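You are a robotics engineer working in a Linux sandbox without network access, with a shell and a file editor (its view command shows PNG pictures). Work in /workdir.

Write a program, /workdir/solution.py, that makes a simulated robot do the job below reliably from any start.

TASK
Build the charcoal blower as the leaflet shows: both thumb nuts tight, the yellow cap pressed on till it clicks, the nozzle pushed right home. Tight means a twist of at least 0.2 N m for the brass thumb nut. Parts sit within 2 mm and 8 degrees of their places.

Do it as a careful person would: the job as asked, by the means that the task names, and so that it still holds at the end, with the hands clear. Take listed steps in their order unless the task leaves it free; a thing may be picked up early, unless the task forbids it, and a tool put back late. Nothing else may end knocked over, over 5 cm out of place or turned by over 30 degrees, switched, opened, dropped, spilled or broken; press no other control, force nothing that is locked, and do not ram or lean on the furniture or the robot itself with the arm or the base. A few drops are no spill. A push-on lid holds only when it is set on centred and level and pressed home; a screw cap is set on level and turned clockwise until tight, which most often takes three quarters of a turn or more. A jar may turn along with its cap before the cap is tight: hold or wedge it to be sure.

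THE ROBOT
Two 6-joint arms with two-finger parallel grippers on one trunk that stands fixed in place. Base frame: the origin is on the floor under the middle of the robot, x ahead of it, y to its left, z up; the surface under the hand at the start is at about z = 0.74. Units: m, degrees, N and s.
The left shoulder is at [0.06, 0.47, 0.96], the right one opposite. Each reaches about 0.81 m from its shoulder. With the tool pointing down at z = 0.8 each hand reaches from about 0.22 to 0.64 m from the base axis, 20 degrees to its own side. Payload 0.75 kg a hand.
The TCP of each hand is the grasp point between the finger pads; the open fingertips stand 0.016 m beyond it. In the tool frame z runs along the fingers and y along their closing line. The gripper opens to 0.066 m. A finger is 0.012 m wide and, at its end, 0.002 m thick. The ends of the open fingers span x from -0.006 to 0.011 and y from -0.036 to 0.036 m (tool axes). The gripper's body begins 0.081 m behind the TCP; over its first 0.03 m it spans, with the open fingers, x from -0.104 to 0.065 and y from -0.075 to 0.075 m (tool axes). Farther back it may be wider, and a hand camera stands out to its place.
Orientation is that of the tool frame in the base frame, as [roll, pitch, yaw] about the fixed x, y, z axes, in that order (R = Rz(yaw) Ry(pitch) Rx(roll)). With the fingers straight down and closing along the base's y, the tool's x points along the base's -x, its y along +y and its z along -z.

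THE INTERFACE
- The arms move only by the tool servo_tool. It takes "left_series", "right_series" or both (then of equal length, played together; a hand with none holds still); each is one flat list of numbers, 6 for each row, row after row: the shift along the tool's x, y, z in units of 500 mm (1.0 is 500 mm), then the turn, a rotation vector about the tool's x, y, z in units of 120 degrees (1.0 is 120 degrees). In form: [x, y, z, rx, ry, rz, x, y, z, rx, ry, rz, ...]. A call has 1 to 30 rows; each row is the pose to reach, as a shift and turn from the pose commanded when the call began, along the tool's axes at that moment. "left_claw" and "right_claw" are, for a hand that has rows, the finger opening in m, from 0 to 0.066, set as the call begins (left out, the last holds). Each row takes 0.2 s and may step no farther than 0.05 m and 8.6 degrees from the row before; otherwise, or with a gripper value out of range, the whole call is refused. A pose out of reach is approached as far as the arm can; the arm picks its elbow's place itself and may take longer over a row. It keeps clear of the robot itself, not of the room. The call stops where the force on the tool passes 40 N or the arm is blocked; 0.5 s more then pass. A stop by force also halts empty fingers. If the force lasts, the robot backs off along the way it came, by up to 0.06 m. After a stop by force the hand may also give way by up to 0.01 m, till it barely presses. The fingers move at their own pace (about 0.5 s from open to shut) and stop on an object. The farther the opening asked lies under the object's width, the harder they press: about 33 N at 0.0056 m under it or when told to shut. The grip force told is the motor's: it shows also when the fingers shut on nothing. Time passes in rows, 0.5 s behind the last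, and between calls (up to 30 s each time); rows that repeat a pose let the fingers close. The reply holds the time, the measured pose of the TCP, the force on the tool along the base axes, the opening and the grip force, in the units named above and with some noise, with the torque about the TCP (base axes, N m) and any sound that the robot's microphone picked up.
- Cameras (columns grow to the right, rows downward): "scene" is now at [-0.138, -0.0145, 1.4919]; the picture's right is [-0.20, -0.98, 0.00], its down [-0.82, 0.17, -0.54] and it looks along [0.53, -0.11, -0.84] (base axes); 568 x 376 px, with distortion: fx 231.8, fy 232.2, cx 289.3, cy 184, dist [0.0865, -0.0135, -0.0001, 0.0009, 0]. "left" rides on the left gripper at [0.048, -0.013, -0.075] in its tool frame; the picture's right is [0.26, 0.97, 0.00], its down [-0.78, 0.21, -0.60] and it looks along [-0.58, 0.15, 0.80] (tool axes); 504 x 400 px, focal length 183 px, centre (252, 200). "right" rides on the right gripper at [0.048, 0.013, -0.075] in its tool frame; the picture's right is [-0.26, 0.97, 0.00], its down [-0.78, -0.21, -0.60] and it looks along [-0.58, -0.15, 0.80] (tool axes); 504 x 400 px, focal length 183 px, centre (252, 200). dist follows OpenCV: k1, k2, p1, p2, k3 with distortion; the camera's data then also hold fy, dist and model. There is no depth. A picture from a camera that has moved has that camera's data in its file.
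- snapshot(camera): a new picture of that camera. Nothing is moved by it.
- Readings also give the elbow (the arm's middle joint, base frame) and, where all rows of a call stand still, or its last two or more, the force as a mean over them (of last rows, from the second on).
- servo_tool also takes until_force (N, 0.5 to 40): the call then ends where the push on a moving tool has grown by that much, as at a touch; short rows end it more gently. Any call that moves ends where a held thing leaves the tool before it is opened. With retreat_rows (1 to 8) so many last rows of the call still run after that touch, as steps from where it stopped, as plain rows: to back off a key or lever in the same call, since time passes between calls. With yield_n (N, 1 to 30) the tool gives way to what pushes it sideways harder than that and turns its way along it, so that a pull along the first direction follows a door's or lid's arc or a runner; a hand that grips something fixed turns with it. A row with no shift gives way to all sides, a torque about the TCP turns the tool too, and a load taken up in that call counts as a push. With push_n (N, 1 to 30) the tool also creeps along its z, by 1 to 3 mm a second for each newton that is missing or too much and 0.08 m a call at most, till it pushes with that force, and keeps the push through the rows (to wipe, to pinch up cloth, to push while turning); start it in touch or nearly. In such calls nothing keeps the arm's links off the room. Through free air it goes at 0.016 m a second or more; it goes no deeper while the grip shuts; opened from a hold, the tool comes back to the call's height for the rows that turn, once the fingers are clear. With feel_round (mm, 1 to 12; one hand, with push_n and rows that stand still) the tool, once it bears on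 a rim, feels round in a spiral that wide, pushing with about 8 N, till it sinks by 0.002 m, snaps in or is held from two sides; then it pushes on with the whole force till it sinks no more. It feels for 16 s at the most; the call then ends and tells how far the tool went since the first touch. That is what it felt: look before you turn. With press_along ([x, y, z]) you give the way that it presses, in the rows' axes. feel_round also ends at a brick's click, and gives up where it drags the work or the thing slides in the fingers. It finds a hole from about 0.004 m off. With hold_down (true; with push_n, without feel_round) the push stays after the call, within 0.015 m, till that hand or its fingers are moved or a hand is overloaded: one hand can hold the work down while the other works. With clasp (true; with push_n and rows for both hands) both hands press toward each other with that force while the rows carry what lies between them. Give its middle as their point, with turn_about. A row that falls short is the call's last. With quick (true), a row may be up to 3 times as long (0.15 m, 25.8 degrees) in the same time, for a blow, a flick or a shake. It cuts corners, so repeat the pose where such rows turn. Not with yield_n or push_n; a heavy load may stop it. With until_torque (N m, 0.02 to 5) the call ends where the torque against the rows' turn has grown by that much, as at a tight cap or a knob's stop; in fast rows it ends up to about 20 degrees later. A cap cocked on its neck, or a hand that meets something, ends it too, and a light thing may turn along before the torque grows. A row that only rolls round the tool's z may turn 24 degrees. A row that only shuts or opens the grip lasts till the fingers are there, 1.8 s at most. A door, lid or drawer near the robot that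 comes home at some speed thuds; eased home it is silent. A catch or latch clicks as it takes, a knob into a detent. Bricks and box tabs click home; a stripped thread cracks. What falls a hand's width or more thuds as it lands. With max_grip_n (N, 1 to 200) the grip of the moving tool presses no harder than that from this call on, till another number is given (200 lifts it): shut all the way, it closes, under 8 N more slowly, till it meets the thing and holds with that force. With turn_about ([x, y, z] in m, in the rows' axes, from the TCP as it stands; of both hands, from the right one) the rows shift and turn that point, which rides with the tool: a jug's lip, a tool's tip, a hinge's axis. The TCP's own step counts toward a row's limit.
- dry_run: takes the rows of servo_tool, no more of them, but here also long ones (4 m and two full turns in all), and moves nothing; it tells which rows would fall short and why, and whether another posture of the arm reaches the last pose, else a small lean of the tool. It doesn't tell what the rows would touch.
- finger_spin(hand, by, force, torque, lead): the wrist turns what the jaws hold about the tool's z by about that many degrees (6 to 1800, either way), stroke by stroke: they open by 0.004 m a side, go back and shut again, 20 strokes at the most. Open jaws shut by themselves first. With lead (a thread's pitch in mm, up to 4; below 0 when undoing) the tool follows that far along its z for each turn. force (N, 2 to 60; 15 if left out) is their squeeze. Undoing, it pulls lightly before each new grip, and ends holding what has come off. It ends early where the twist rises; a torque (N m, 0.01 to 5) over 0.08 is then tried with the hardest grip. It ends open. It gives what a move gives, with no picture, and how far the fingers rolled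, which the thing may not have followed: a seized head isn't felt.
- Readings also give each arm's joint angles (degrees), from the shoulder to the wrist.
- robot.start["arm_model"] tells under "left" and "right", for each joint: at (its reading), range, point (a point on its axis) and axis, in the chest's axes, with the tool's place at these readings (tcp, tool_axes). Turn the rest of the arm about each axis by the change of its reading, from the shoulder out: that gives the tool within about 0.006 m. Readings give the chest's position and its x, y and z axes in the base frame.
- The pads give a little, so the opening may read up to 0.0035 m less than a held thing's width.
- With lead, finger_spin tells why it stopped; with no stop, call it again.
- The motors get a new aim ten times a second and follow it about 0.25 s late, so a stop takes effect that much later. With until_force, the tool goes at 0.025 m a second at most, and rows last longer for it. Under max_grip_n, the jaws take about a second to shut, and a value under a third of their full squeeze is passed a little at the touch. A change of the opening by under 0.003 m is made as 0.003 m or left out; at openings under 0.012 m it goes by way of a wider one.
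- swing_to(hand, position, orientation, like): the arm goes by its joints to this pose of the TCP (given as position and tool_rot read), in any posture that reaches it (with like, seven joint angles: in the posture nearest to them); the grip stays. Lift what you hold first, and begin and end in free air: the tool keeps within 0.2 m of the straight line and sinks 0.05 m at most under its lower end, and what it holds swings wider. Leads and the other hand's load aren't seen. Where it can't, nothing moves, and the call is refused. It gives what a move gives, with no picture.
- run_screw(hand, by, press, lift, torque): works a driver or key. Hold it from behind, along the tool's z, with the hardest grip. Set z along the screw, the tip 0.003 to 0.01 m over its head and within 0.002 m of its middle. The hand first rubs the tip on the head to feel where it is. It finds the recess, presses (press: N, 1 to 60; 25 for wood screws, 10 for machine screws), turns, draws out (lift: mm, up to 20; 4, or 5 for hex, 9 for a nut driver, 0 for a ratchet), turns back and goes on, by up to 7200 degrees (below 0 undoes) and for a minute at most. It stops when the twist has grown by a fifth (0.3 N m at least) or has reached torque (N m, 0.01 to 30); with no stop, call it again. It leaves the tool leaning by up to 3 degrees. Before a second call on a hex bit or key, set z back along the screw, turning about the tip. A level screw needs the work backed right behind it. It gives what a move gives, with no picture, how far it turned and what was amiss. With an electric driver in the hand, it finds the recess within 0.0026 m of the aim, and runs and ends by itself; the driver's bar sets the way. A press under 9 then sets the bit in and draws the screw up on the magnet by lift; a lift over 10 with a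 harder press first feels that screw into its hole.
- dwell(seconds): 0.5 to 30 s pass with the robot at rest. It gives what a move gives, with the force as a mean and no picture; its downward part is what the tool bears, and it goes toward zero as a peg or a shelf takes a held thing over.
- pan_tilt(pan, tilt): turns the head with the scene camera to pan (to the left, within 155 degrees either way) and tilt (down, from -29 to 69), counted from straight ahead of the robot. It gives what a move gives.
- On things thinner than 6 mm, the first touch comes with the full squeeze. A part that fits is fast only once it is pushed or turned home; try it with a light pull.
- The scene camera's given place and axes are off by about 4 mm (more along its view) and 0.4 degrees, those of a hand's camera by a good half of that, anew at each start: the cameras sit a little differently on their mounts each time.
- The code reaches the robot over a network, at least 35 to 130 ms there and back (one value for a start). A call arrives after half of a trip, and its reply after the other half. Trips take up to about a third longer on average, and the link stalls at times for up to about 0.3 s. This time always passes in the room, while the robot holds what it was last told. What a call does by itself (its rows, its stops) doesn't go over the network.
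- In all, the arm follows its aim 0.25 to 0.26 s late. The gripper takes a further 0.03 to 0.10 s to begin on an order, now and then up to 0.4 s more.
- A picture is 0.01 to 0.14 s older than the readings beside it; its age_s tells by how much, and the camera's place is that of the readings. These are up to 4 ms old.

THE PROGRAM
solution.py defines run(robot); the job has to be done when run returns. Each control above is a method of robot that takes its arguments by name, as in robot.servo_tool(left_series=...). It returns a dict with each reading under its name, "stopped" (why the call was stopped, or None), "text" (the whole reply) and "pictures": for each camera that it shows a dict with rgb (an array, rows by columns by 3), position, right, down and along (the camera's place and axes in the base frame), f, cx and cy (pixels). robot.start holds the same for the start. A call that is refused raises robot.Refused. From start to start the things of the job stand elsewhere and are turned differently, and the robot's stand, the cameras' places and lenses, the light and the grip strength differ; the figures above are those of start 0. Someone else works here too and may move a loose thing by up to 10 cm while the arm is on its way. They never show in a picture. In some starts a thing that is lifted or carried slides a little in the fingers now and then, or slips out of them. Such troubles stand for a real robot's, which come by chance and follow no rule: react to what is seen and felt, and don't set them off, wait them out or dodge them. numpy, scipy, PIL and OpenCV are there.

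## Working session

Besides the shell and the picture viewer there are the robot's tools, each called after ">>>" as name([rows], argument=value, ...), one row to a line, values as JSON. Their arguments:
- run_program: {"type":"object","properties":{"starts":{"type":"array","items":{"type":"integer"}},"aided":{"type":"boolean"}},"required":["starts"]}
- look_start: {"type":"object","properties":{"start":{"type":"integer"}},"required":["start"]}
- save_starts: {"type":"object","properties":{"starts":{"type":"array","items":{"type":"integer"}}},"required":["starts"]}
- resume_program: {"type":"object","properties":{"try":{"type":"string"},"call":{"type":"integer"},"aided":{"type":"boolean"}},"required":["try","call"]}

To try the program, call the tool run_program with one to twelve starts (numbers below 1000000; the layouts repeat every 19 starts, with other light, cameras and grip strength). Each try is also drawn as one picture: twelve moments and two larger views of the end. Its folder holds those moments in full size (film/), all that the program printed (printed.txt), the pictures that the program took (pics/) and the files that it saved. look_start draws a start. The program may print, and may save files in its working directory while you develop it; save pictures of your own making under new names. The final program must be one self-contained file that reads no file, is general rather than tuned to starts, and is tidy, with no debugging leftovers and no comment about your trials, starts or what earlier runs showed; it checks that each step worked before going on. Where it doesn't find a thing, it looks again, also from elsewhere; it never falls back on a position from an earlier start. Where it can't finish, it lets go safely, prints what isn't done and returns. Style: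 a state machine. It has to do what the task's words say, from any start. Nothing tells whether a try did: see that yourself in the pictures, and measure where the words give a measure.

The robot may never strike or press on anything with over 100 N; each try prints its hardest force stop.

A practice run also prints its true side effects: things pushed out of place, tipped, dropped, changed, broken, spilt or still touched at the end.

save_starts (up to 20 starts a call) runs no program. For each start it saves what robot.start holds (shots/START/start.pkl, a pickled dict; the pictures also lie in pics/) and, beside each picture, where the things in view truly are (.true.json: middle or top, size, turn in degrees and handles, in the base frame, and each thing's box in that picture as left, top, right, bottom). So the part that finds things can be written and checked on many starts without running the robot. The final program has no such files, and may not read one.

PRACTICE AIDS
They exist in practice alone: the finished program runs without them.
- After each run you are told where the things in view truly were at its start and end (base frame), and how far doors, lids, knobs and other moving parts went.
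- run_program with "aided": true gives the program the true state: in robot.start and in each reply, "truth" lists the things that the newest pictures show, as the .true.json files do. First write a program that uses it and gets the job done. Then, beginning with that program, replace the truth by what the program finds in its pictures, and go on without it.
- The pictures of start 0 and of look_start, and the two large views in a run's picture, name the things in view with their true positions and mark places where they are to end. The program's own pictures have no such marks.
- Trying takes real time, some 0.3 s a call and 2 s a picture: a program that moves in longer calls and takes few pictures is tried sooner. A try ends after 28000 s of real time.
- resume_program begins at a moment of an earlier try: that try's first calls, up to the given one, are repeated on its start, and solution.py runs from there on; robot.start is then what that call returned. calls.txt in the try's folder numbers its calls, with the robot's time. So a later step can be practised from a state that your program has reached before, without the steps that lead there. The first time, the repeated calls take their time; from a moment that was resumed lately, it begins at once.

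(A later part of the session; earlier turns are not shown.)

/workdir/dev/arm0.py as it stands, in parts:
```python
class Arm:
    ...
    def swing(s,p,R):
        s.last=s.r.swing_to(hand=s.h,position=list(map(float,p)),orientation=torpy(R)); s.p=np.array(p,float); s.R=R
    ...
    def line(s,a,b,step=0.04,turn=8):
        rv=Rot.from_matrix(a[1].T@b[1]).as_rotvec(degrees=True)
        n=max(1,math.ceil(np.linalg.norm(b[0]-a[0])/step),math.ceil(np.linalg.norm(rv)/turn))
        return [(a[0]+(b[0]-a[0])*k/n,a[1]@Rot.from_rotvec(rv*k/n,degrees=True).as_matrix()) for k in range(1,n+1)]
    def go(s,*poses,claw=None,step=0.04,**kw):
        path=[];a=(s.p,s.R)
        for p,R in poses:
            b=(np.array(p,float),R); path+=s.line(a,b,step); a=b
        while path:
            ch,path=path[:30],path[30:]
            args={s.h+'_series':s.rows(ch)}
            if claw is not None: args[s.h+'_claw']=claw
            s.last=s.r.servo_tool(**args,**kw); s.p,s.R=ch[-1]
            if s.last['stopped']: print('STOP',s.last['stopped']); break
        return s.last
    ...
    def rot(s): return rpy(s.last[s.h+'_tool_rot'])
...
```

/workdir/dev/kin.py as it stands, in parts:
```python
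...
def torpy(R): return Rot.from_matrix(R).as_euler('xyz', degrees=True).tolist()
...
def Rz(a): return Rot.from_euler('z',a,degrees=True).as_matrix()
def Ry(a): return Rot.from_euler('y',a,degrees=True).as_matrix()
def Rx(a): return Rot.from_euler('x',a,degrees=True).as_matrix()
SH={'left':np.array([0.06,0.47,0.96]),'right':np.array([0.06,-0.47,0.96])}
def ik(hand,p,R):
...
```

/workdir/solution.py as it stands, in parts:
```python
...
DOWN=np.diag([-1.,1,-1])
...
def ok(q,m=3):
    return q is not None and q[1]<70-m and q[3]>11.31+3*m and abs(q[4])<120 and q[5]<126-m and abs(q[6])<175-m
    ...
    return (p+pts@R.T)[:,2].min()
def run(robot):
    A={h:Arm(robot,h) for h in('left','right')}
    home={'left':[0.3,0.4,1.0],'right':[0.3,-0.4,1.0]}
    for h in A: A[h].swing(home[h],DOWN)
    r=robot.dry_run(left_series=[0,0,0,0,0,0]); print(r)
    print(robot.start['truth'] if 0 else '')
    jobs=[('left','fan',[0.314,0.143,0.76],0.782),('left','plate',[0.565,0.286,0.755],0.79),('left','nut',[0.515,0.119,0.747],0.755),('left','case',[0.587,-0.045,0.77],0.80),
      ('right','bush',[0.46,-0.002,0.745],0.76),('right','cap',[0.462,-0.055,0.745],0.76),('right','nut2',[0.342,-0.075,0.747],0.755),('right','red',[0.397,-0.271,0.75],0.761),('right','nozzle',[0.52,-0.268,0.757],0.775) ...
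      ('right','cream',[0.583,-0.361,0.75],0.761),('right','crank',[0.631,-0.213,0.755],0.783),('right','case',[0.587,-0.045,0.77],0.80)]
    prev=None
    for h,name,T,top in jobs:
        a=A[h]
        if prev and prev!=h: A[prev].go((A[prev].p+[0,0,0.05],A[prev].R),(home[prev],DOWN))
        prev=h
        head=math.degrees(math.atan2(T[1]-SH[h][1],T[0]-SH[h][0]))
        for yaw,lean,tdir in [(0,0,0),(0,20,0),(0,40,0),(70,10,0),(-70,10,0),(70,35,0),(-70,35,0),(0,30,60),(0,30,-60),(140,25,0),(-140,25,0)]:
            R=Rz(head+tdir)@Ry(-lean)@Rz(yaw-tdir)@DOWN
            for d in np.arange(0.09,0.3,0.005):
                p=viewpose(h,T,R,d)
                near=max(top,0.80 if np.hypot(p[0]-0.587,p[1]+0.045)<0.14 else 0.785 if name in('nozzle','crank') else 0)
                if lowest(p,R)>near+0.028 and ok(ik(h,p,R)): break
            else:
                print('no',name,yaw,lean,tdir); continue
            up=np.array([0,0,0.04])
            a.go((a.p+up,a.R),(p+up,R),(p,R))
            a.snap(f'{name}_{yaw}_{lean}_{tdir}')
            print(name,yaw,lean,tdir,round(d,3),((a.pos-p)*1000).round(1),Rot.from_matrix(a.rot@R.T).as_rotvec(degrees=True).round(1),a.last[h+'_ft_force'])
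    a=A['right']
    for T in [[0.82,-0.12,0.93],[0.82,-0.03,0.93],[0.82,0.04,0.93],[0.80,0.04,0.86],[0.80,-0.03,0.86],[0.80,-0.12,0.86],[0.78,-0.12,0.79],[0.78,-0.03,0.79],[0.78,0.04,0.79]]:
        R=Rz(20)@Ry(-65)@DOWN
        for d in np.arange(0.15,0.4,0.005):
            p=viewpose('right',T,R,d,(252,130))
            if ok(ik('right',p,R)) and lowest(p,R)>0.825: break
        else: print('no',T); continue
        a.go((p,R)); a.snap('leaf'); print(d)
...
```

```bash
cd /workdir; cut -c1-330 runs/004_start4/printed.txt | head -75
```

```text
{'stopped': None, 'text': 'every row is in reach', 'every row is in reach': '', 'truth': [{'name': 'bronze bush', 'centre': [0.46, -0.002, 0.745], 'size': [0.016, 0.016, 0.01], 'yaw': -36.0, 'tilt': 0, 'foot_top_z': [0.74, 0.75]}, {'name': 'fan wheel', 'centre': [0.314, 0.143, 0.761], 'size': [0.1, 0.1, 0.042], 'yaw': 163.0, 'ti

fan 0 0 0 0.145 [ 0.5  1.7 -3.4] [0.6 0.4 0.8] [0.4, 0.4, 1.9]
fan 0 20 0 0.14 [-0.2 -0.7 -3.5] [ 0.4  0.3 -0. ] [-0.5, -0.9, 1.8]
fan 0 40 0 0.24 [-0.2  2.2 -2.2] [0.6 0.4 0.2] [1.0, -0.8, 1.3]
fan 70 10 0 0.155 [-1.9  0.1 -2. ] [ 0.4  0.1 -0.6] [0.5, -0.5, 2.1]
fan -70 10 0 0.15 [-0.3  2.4 -2.6] [0.4 0.5 0.7] [1.1, -0.6, 1.1]
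fan 70 35 0 0.185 [0.4 1.5 5.1] [0.7 0.2 0.4] [1.9, 0.9, 2.4]
fan -70 35 0 0.175 [ 1.2 -0.4  3.4] [0.7 0.5 0.4] [-0.7, 0.7, 0.6]
fan 0 30 60 0.165 [2.7 0.9 2.1] [0.9 0.6 0.2] [0.6, -1.7, 2.0]
fan 0 30 -60 0.17 [ 0.6 -2.2  2.2] [ 1.1  0.5 -0.1] [0.9, 0.0, 2.1]
fan 140 25 0 0.17 [2.5 0.1 4.8] [0.8 0.4 0.1] [0.6, -0.7, 1.4]
fan -140 25 0 0.165 [ 6.2 14.  39.2] [ 12.4 -12.9 -40.4] [-1.3, 2.4, 0.4]
plate 0 0 0 0.16 [-304.5 -102.2   61.8] [-24.1  17.8 141.8] [-0.5, -0.1, -3.5]
plate 0 20 0 0.155 [-285.8 -105.8  107.4] [-38.1  29.8 137.4] [-1.5, 3.1, -1.5]
plate 0 40 0 0.165 [-252.1 -114.6  157.1] [-40.7  32.7 135.6] [-1.6, 3.8, -1.7]
plate 70 10 0 0.165 [-296.7  -96.9  177.7] [-3.4 10.8 73.1] [1.8, -3.7, 1.1]
plate -70 10 0 0.165 [-261.8  -74.8  183.2] [-4.3 11.  73.5] [-0.9, -0.1, 2.2]
plate 70 35 0 0.2 [-257.5 -140.7  225.9] [ 1.  13.  58.6] [-0.9, 4.8, -1.9]
plate -70 35 0 0.195 [-241.1 -133.4  224.7] [ 0.8 12.8 58.6] [1.3, -2.1, 1.5]
plate 0 30 60 0.185 [-232.3  -80.   257.4] [ 0.7 12.  31.2] [-3.8, 5.1, -3.0]
plate 0 30 -60 0.185 [-264.7 -167.4  260.5] [53.   7.3 30.6] [-4.0, 5.9, -3.7]
plate 140 25 0 0.185 [-211.5 -139.6  262.9] [  44.3   32.9 -108. ] [-3.0, 6.2, -3.5]
plate -140 25 0 0.18 [-210.2 -124.4  265.2] [-27.  -19.8 161. ] [1.4, -0.3, 1.0]
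nut 0 0 0 0.13 [-231.7   58.   309.6] [24.1 -9.4 45.6] [1.8, -1.9, 1.0]
nut 0 20 0 0.125 [-219.3   48.4  309.7] [29.2 10.4 49.7] [-0.7, 0.7, -1.3]
nut 0 40 0 0.125 [-205.    37.4  311.2] [33.6 30.4 52.8] [-1.3, -0.5, -0.9]
nut 70 10 0 0.14 [-216.6   27.4  302.5] [ 32.2  12.5 -21.9] [-0.1, 1.7, -1.8]
nut -70 10 0 0.135 [-201.9   65.2  306.8] [ 12.1 -13.7 116.2] [-1.8, 4.0, -3.8]
nut 70 35 0 0.165 [-181.8    6.7  293.9] [ 50.7  28.7 -17.9] [-1.9, 2.9, -3.1]
nut -70 35 0 0.155 [-173.3   38.2  298.5] [  0.8  14.6 117.6] [-2.9, 3.6, -2.6]
nut 0 30 60 0.15 [-192.7   69.3  298.6] [ 0.8 11.8 48.7] [0.9, -0.8, 0.9]
nut 0 30 -60 0.155 [-231.9   16.   299.1] [52.7 -1.1 47.3] [-0.5, 0.1, -3.0]
nut 140 25 0 0.155 [-176.5   13.4  305.7] [ 46.2  22.6 -91.7] [-0.7, -0.4, -2.1]
nut -140 25 0 0.15 [-167.4   36.4  307.9] [  33.2   15.1 -174.5] [0.6, -0.8, -0.8]
no case 0 0 0
no case 0 20 0
case 0 40 0 0.16 [-255.9  181.1  272.7] [34.3 28.2 58.8] [0.4, 1.9, -1.7]
no case 70 10 0
no case -70 10 0
case 70 35 0 0.19 [-243.8  159.9  254.9] [ 51.6  24.6 -12. ] [-0.5, 0.9, -2.2]
case -70 35 0 0.185 [-234.8  179.5  258. ] [  0.4  15.2 123.7] [-2.4, 2.8, -3.3]
no case 0 30 60
no case 0 30 -60
case 140 25 0 0.18 [-246.1  170.   262.7] [ 46.8  18.5 -85.2] [-0.4, 1.5, -2.2]
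case -140 25 0 0.21 [-235.   174.7  233.3] [  33.5   11.6 -167.9] [-1.8, 2.2, -3.6]
no bush 0 0 0
bush 0 20 0 0.18 [ 2.7 -6.3 -4.2] [-0.5  0.5 -0.7] [1.6, 1.1, 1.9]
bush 0 40 0 0.145 [-0.7 -2.  -4.6] [-0.8  0.8 -0.1] [1.3, 0.6, 2.3]
bush 70 10 0 0.145 [-1.  -3.8 -7.5] [-0.6  0.6 -0.8] [0.9, 1.5, 1.9]
bush -70 10 0 0.19 [-2.6  1.3 -6.9] [-0.8  0.7  0.8] [1.4, 3.0, 1.5]
bush 70 35 0 0.165 [-4.3  1.7 -5.9] [-0.7  0.7  0.3] [0.1, 1.3, 1.7]
bush -70 35 0 0.175 [-3.9  0.8 -6. ] [-0.6  0.5  0.5] [0.5, -0.6, 1.6]
bush 0 30 60 0.21 [-2.7  0.1 -5.2] [-0.8  0.4  0.1] [0.7, 2.0, 1.5]
bush 0 30 -60 0.155 [-2.6 -0.3 -7.3] [-0.7  0.9  0.3] [0.0, 1.0, 2.1]
bush 140 25 0 0.16 [-3.5 -0.2 -5.5] [-0.6  0.7  0. ] [-0.1, 1.1, 2.0]
bush -140 25 0 0.16 [-12.2   7.5  20.7] [  9.6  14.2 -39.5] [3.0, 3.7, -2.1]
cap 0 0 0 0.18 [-50.2   3.   22.3] [  23.4   25.3 -176.5] [-0.6, -0.3, -2.7]
cap 0 20 0 0.18 [-18.   36.9  81.7] [-33.  -33.5 173.1] [-6.0, -5.9, -2.2]
cap 0 40 0 0.14 [-25.   37.6 128.9] [-38.8 -39.1 170.5] [-4.8, -5.5, -1.0]
cap 70 10 0 0.185 [-36.7   0.7 109.7] [-10.9   3.  109.2] [8.0, 9.1, 2.4]
cap -70 10 0 0.19 [-51.7  19.5 151.6] [  -2.6   10.5 -111. ] [-3.5, -4.7, -1.3]
cap 70 35 0 0.165 [-18.2  19.8 190.3] [-39.7  -3.5 106.4] [-1.7, -4.2, -0.3]
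cap -70 35 0 0.175 [-30.4  49.2 183.5] [   2.3   39.4 -108.5] [1.7, 1.1, -2.8]
cap 0 30 60 0.21 [-84.1  58.1 153.9] [ 16.4 -39.6 173. ] [1.4, 1.0, -2.3]
cap 0 30 -60 0.155 [-37.3 -24.4 202.4] [  40.8  -16.4 -174.5] [0.2, 1.5, -1.4]
cap 140 25 0 0.16 [-22.4  13.2 213.8] [-25.1  14.2  38.8] [1.6, 0.5, -2.9]
cap -140 25 0 0.16 [-34.2  30.9 216.3] [-14.9  24.7 -40.7] [0.6, 0.8, -3.2]
nut2 0 0 0 0.13 [ 38.5  -3.7 231.1] [  3.6   4.8 170.4] [1.9, 2.3, -2.5]
nut2 0 20 0 0.125 [ 47.9   9.9 231.3] [-15.6 -18.  169. ] [0.8, 0.9, -2.2]
nut2 0 40 0 0.255 [118.9  98.4 159.4] [-34.  -39.5 162.9] [0.3, 0.1, -2.1]
nut2 70 10 0 0.135 [ 47.8 -23.9 264.1] [-11.4   1.  100.9] [7.5, 8.7, 4.0]
nut2 -70 10 0 0.14 [ 16.8   6.6 291.8] [  -1.8   10.6 -118.8] [-2.8, -3.2, -1.8]
nut2 70 35 0 0.155 [ 61.8   8.1 284.4] [-38.9  -7.8  98.5] [0.7, 0.9, -0.1]
nut2 -70 35 0 0.165 [ 44.1  37.6 277.3] [   0.3   40.2 -115.5] [1.3, -0.4, -1.6]
```

```bash
cd /workdir; cat >> dev/kin.py <<'EOF'
def fk(hand,q):
    s=1 if hand=='right' else -1
    B=Rz(s*q[0]); U=B@Ry(q[1]); F=B@Ry(q[1]+q[3]-90)
    w=SH[hand]+U@[0.06,0,0.3]+F@[0.3,0,0]
    R=F@Rx(s*q[4])@Ry(q[5])@Rx(s*q[6])@np.array([[0,0,1.],[0,1,0],[-1,0,0]])
    return w+0.2*R[:,2],R
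EOF
python3 - <<'EOF'
import sys; sys.path.insert(0,'dev')
from kin import *
p,R=fk('right',[37.8, 56.4, 0.0, 51.6, -62.2, 37.2, 78.3]); print(p,torpy(R))
p,R=fk('left',[55.0, 32.6, 0.0, 49.2, 0.0, 99.6, 54.8]); print(p,torpy(R))
s=open('dev/arm0.py').read()
s=s.replace("    def go(s,*poses,claw=None,step=0.04,**kw):","""    def jline(s,a,b):
        qa,qb=ik(s.h,*a),ik(s.h,*b)
        if qa is None or qb is None: return s.line(a,b)
        for n in range(1,200):
            path=[a]+[fk(s.h,qa+(qb-qa)*k/n) for k in range(1,n+1)]
            if all(np.linalg.norm(u[0]-v[0])<0.045 and Rot.from_matrix(u[1].T@v[1]).magnitude()<math.radians(8.3) for u,v in zip(path,path[1:])): break
        zmin=min(a[0][2],b[0][2])
        return [(np.array([p[0],p[1],max(p[2],zmin)]),R) for p,R in path[1:]]
    def go(s,*poses,claw=None,step=0.04,**kw):""").replace("path+=s.line(a,b,step); a=b","path+=(s.line(a,b,step) if np.linalg.norm(a[0]-b[0])<0.15 and np.allclose(a[1],b[1]) else s.jline(a,b)); a=b")
s=s.replace("            if s.last['stopped']:","            if 'short' in s.last['text'] or 'reach' in s.last['text']: print('SHORT',s.last['text'])\n            if s.last['stopped']:")
open('dev/arm0.py','w').write(s)
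t=open('solution.py').read()
t=t[t.index('def run'):].replace("    r=robot.dry_run(left_series=[0,0,0,0,0,0]); print(r)\n","").replace("(70,10,0),(-70,10,0),(70,35,0),(-70,35,0),(0,30,60),(0,30,-60),(140,25,0),(-140,25,0)","(0,30,60),(0,30,-60),(70,10,0),(70,35,0),(140,25,0),(-70,10,0),(-70,35,0),(-140,25,0)").replace("print(name,yaw,lean,tdir,round(d,3),((a.pos-p)*1000).round(1),Rot.from_matrix(a.rot@R.T).as_rotvec(degrees=True).round(1),a.last[h+'_ft_force'])","if np.linalg.norm(a.pos-p)>0.02: print(name,yaw,lean,tdir,round(d,3),((a.pos-p)*1000).round(1)); a.swing(p+up,R)")
open('solution.py','w').write(open('dev/kin.py').read()+s+t)
EOF
```

```text
[ 0.68062566 -0.12396351  0.88047363] [-179.15522521625851, 59.04443164651649, -179.79594485670907]
[0.34921147 0.05696321 1.02325785] [178.85592149159916, -0.8069516185565062, 179.80805698036005]
```

>>> run_program(starts=[4], aided=true)

```text
start 4: the program crashed; ended at 161 s after 111 calls; force stops 0; side effects: none; picture: runs/005_start4/film.png
truly, at the start (base frame, m): bronze bush middle [0.46, -0.002, 0.745], turned -36.0 degrees; fan wheel middle [0.314, 0.143, 0.761], turned 163.0 degrees; blower side plate middle [0.565, 0.286, 0.765], turned -6.0 degrees; cream double gear middle [0.583, -0.361, 0.75], turned -1.0 degrees; red crank gear middle [0.397, -0.271, 0.75], turned -152.0 degrees; blower crank middle [0.631, -0.213, 0.761], turned 99.0 degrees; blower nozzle middle [0.52, -0.268, 0.757], turned -144.0 degrees; brass thumb nut middle [0.515, 0.119, 0.747], turned -80.0 degrees; brass thumb nut middle [0.342, -0.075, 0.747], turned -32.0 degrees; yellow crank cap middle [0.462, -0.055, 0.747], turned 88.0 degrees; blue blower case middle [0.587, -0.045, 0.77], turned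 -90.0 degrees
truly, at the end (base frame, m): bronze bush middle [0.46, -0.002, 0.745], turned -36.0 degrees; fan wheel middle [0.314, 0.143, 0.761], turned 163.0 degrees; blower side plate middle [0.565, 0.286, 0.765], turned -6.0 degrees; cream double gear middle [0.583, -0.361, 0.75], turned -1.0 degrees; red crank gear middle [0.397, -0.271, 0.75], turned -152.0 degrees; blower crank middle [0.631, -0.213, 0.761], turned 99.0 degrees; blower nozzle middle [0.52, -0.268, 0.757], turned -144.0 degrees; brass thumb nut middle [0.515, 0.119, 0.747], turned -80.0 degrees; brass thumb nut middle [0.342, -0.075, 0.747], turned -32.0 degrees; yellow crank cap middle [0.462, -0.055, 0.747], turned 88.0 degrees; blue blower case middle [0.587, -0.045, 0.77], turned -90.0 degrees; blower leaflet middle [0.828, -0.084, 0.873], turned -91.0 degrees
 -0.4, 0.995]
right_tool_rot: [-179.8, -1.1, -180.0]
right_ft_force: [1.3, 1.1, 0.1]
right_moment: [-0.02, 0.03, -0.05]
right_finger_gap: 0.0659
right_gripper_force: 0.1
right_joint angles: [16.3, -18.7, 0.0, 121.9, 0.1, 78.0, 16.2]
right_elbow: [0.022, -0.4809, 1.2631]
left joints allow a turn about the tool's z of: [220.0, -180.0]
chest position: [0.0, 0.0003, 0.96]
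chest axes: [[1.0, 0.0, 0.0], [0.0, 1.0, 0.0], [0.0, 0.0, 1.0]]
head pan, tilt: [2.6, 42.7]
no case 0 0 0
no case 0 20 0
no case 0 30 60
no case 0 30 -60
no case 70 10 0
SHORT clock: 159.7
left_position: [0.5496, 0.0028, 0.8883]
left_tool_rot: [-161.0, -15.1, -94.9]
left_ft_force: [0.6, -1.5, 2.4]
left_moment: [0.13, 0.0, -0.04]
left_finger_gap: 0.0659
left_gripper_force: 0.1
left_joint angles: [43.9, 66.3, 0.0, 15.2, -0.8, 74.5, 131.5]
left_elbow: [0.275, 0.2632, 1.0261]
left hand out of reach, approached as far as the arm can: row 11 (row 11: the arm is stretched; short by 0.003 m and 8.0 degrees)
right_position: [0.298, -0.4006, 0.9957]
right_tool_rot: [-179.8, -0.9, -179.9]
right_ft_force: [-0.6, 0.5, 0.3]
right_moment: [0.03, 0.0, 0.01]
right_finger_gap: 0.0659
right_gripper_force: 0.1
right_joint angles: [16.2, -18.9, 0.0, 121.9, 0.1, 78.0, 16.1]
right_elbow: [0.0211, -0.481, 1.263]
left joints allow a turn about the tool's z of: [300.0, -40.0]
chest position: [0.0, 0.0003, 0.96]
chest axes: [[1.0, 0.0, 0.0], [0.0, 1.0, 0.0], [0.0, 0.0, 1.0]]
head pan, tilt: [2.6, 42.7]
case 140 25 0 0.18 [-2.7  6.6 31.6]
Traceback (most recent call last):
  File "solution.py", line 114, in run
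    if np.linalg.norm(a.pos-p)>0.02: print(name,yaw,lean,tdir,round(d,3),((a.pos-p)*1000).round(1)); a.swing(p+up,R)
                                                                                                     ~~~~~~~^^^^^^^^
  File "solution.py", line 42, in swing
    s.last=s.r.swing_to(hand=s.h,position=list(map(float,p)),orientation=torpy(R)); s.p=np.array(p,float); s.R=R
           ~~~~~~~~~~~~^^^^^^^^^^^^^^^^^^^^^^^^^^^^^^^^^^^^^^^^^^^^^^^^^^^^^^^^^^^
Refused: it found no way there; nothing moved
```

```bash
cd /workdir; python3 - <<'EOF'
t=open('solution.py').read()
t=t.replace("a.go((a.p+up,a.R),(p+up,R),(p,R))","a.go(raised(h,a.p,a.R),raised(h,p,R),(p,R))").replace("a.swing(p+up,R)","a.swing(home[h],DOWN)")
t=t.replace("def run(robot):","""def raised(h,p,R,dz=0.04):
    v=SH[h]-p; v[2]=0; v/=np.linalg.norm(v)
    for k in np.arange(0,0.1,0.005):
        q=p+[0,0,dz]+k*v
        if ok(ik(h,q,R)): return q,R
    return p,R
def run(robot):""")
t=t.replace("A[prev].go((A[prev].p+[0,0,0.05],A[prev].R)","A[prev].go(raised(prev,A[prev].p,A[prev].R)")
t=t.replace("print('SHORT',s.last['text'])","print('SHORT',[l for l in s.last['text'].split('\\n') if 'reach' in l])").replace("print('no',name,yaw,lean,tdir); continue","continue")
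open('solution.py','w').write(t)
EOF
```

```text
(no output)
```

>>> run_program(starts=[4], aided=true)

```text
start 4: the program ran to its end; ended at 570 s after 383 calls; force stops 0; side effects: none; picture: runs/006_start4/film.png
truly, at the start (base frame, m): bronze bush middle [0.46, -0.002, 0.745], turned -36.0 degrees; fan wheel middle [0.314, 0.143, 0.761], turned 163.0 degrees; blower side plate middle [0.565, 0.286, 0.765], turned -6.0 degrees; cream double gear middle [0.583, -0.361, 0.75], turned -1.0 degrees; red crank gear middle [0.397, -0.271, 0.75], turned -152.0 degrees; blower crank middle [0.631, -0.213, 0.761], turned 99.0 degrees; blower nozzle middle [0.52, -0.268, 0.757], turned -144.0 degrees; brass thumb nut middle [0.515, 0.119, 0.747], turned -80.0 degrees; brass thumb nut middle [0.342, -0.075, 0.747], turned -32.0 degrees; yellow crank cap middle [0.462, -0.055, 0.747], turned 88.0 degrees; blue blower case middle [0.587, -0.045, 0.77], turned -90.0 degrees
truly, at the end (base frame, m): bronze bush middle [0.46, -0.002, 0.745], turned -36.0 degrees; fan wheel middle [0.314, 0.143, 0.761], turned 163.0 degrees; blower side plate middle [0.565, 0.286, 0.765], turned -6.0 degrees; cream double gear middle [0.583, -0.361, 0.75], turned -1.0 degrees; red crank gear middle [0.397, -0.271, 0.75], turned -152.0 degrees; blower crank middle [0.631, -0.213, 0.761], turned 99.0 degrees; blower nozzle middle [0.52, -0.268, 0.757], turned -144.0 degrees; brass thumb nut middle [0.515, 0.119, 0.747], turned -80.0 degrees; brass thumb nut middle [0.342, -0.075, 0.747], turned -32.0 degrees; yellow crank cap middle [0.462, -0.055, 0.747], turned 88.0 degrees; blue blower case middle [0.587, -0.045, 0.77], turned -90.0 degrees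; blower leaflet middle [0.828, -0.084, 0.873], turned -91.0 degrees; blue faucet lever middle [0.478, 0.502, 0.746], turned -140.0 degrees; blue gland nut middle [0.46, 0.59, 0.748], turned -90.0 degrees; brass spindle middle [0.57, 0.51, 0.766], turned -90.0 degrees

SHORT ["left hand out of reach, approached as far as the arm can: row 8 (row 8: the arm can't take that pose from this posture; short by 0.008 m and 0.0 degrees)"]
cap 0 0 0 0.18 [ -6.4  -3.  -22.3]
SHORT ["right hand out of reach, approached as far as the arm can: row 8 (row 8: the arm can't take that pose from this posture; short by 0.004 m and 0.0 degrees)"]
crank 70 10 0 0.16 [ -3.2  -1.9 -31.7]
0.155
0.20000000000000004
0.2500000000000001
0.23000000000000007
0.18500000000000003
0.15
no [0.78, -0.12, 0.79]
no [0.78, -0.03, 0.79]
0.28500000000000014
```

```bash
cd /workdir; cat > dev/view.py <<'EOF'
import pickle,cv2,numpy as np,sys
def load(run): return pickle.load(open(f'/workdir/runs/{run}/log.pkl','rb'))
def sheet(ims,cols,name='a'):
    h=max(i.shape[0] for i in ims); w=max(i.shape[1] for i in ims)
    rows=-(-len(ims)//cols); S=np.zeros((rows*h,cols*w,3),np.uint8)
    for k,i in enumerate(ims): S[k//cols*h:k//cols*h+i.shape[0],k%cols*w:k%cols*w+i.shape[1]]=i
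    cv2.imwrite(f'/workdir/viz/{name}.png',S[:,:,::-1])
def crop(rgb,c,r,z,label='',gamma=0.75):
    M=np.array([[z,0,(r-c[0])*z],[0,z,(r-c[1])*z]],float)
    o=cv2.warpAffine(rgb,M,(int(2*r*z),int(2*r*z)),flags=cv2.INTER_CUBIC)
    o=(255*(o/255.)**gamma).astype(np.uint8)
    cv2.putText(o,label,(3,14),0,0.5,(255,255,255),1)
    return o
EOF
python3 - <<'EOF'
import sys; sys.path.insert(0,'dev')
from view import *
L=load('006_start4')
print([(i,l['tag']) for i,l in enumerate(L) if l['tag'].startswith(('case','plate'))])
ims=[crop(l['pic']['rgb'],(252,120),140,1.9,f"{i} {l['tag']}") for i,l in enumerate(L) if l['tag'].startswith('case')]
sheet(ims[:9],3)
EOF
```

```text
[(11, 'plate_0_0_0'), (12, 'plate_0_20_0'), (13, 'plate_0_40_0'), (14, 'plate_0_30_60'), (15, 'plate_0_30_-60'), (16, 'plate_70_10_0'), (17, 'plate_70_35_0'), (18, 'plate_140_25_0'), (19, 'plate_-70_10_0'), (20, 'plate_-70_35_0'), (21, 'plate_-140_25_0'), (33, 'case_0_40_0'), (34, 'case_70_35_0'), (35, 'case_140_25_0'), (36, 'case_-70_35_0'), (37, 'case_-140_25_0'), (113, 'case_0_20_0'), (114, 'case_0_40_0'), (115, 'case_70_35_0'), (116, 'case_140_25_0'), (117, 'case_-70_35_0'), (118, 'case_-140_25_0')]
```

View /workdir/viz/a.png

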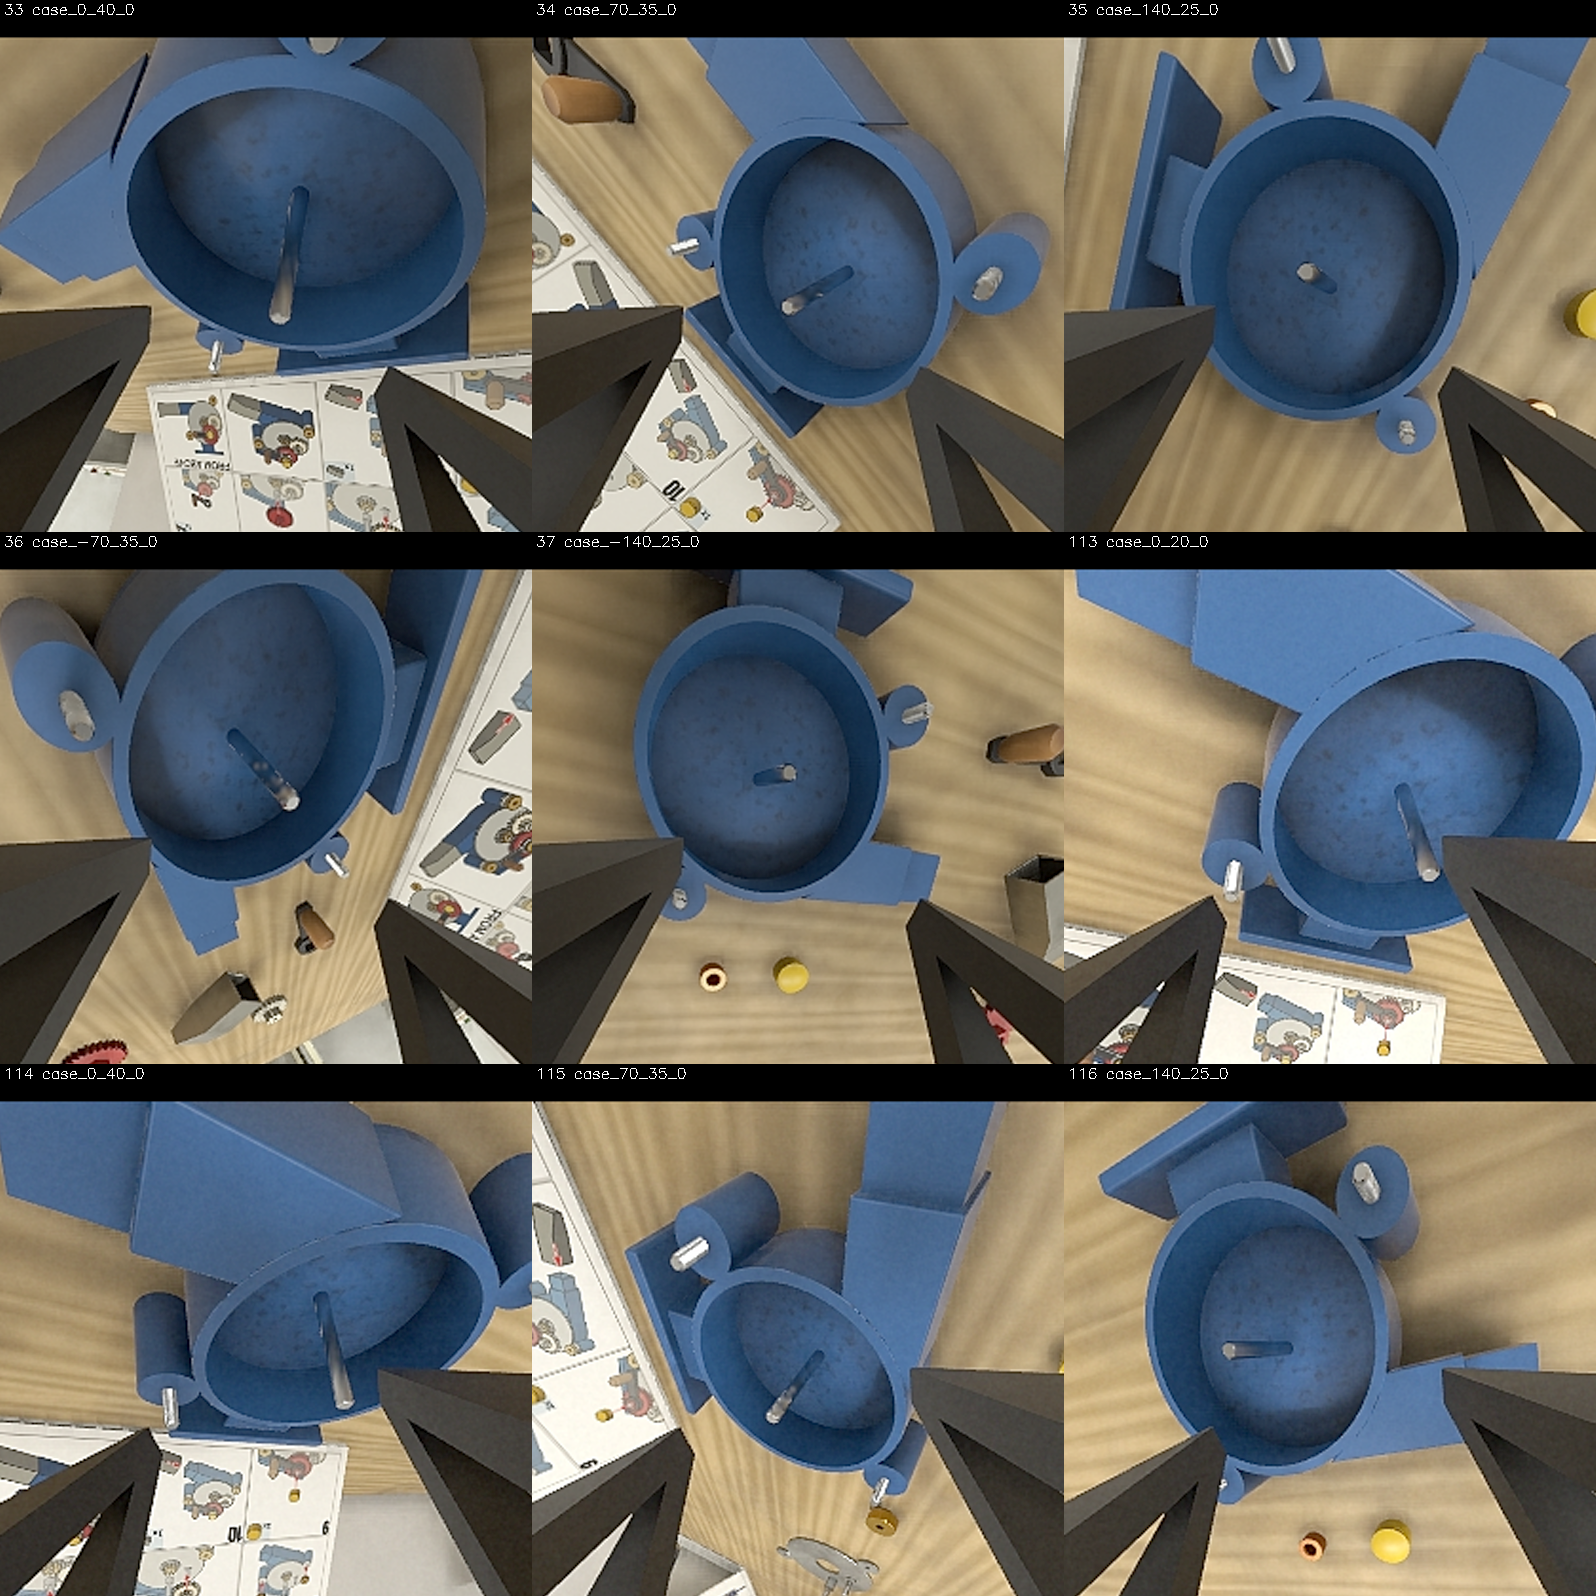

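```bash
cd /workdir; python3 - <<'EOF'
import sys; sys.path.insert(0,'dev')
from view import *
L=load('006_start4')
def pick(n,idx,r,z):
    l=[(i,l) for i,l in enumerate(L) if l['tag'].split('_')[0]==n]
    print(n,[i for i,_ in l])
    return [crop(l[k][1]['pic']['rgb'],(252,115),r,z,f"{l[k][0]} {l[k][1]['tag']}") for k in idx]
sheet(pick('plate',[0,1,2,4,7,9],125,2)+pick('fan',[0,1,6],100,2.5),3)
sheet(pick('red',[0,1,2,6],62,3)+pick('cream',[0,1,2,6],62,3)+pick('crank',[0,1,2,5],75,2.48)+pick('nozzle',[0,1,6,9],93,2),4,'b')
sheet(pick('nut',[0,1,2,6],32,6)+pick('cap',[0,1,2,6],32,6)+pick('bush',[0,1,2,5],32,6),4,'c')
EOF
```

```text
plate [11, 12, 13, 14, 15, 16, 17, 18, 19, 20, 21]
fan [0, 1, 2, 3, 4, 5, 6, 7, 8, 9, 10]
red [70, 71, 72, 73, 74, 75, 76, 77, 78, 79, 80]
cream [92, 93, 94, 95, 96, 97, 98, 99, 100, 101, 102]
crank [103, 104, 105, 106, 107, 108, 109, 110, 111, 112]
nozzle [81, 82, 83, 84, 85, 86, 87, 88, 89, 90, 91]
nut [22, 23, 24, 25, 26, 27, 28, 29, 30, 31, 32]
cap [48, 49, 50, 51, 52, 53, 54, 55, 56, 57, 58]
bush [38, 39, 40, 41, 42, 43, 44, 45, 46, 47]
```

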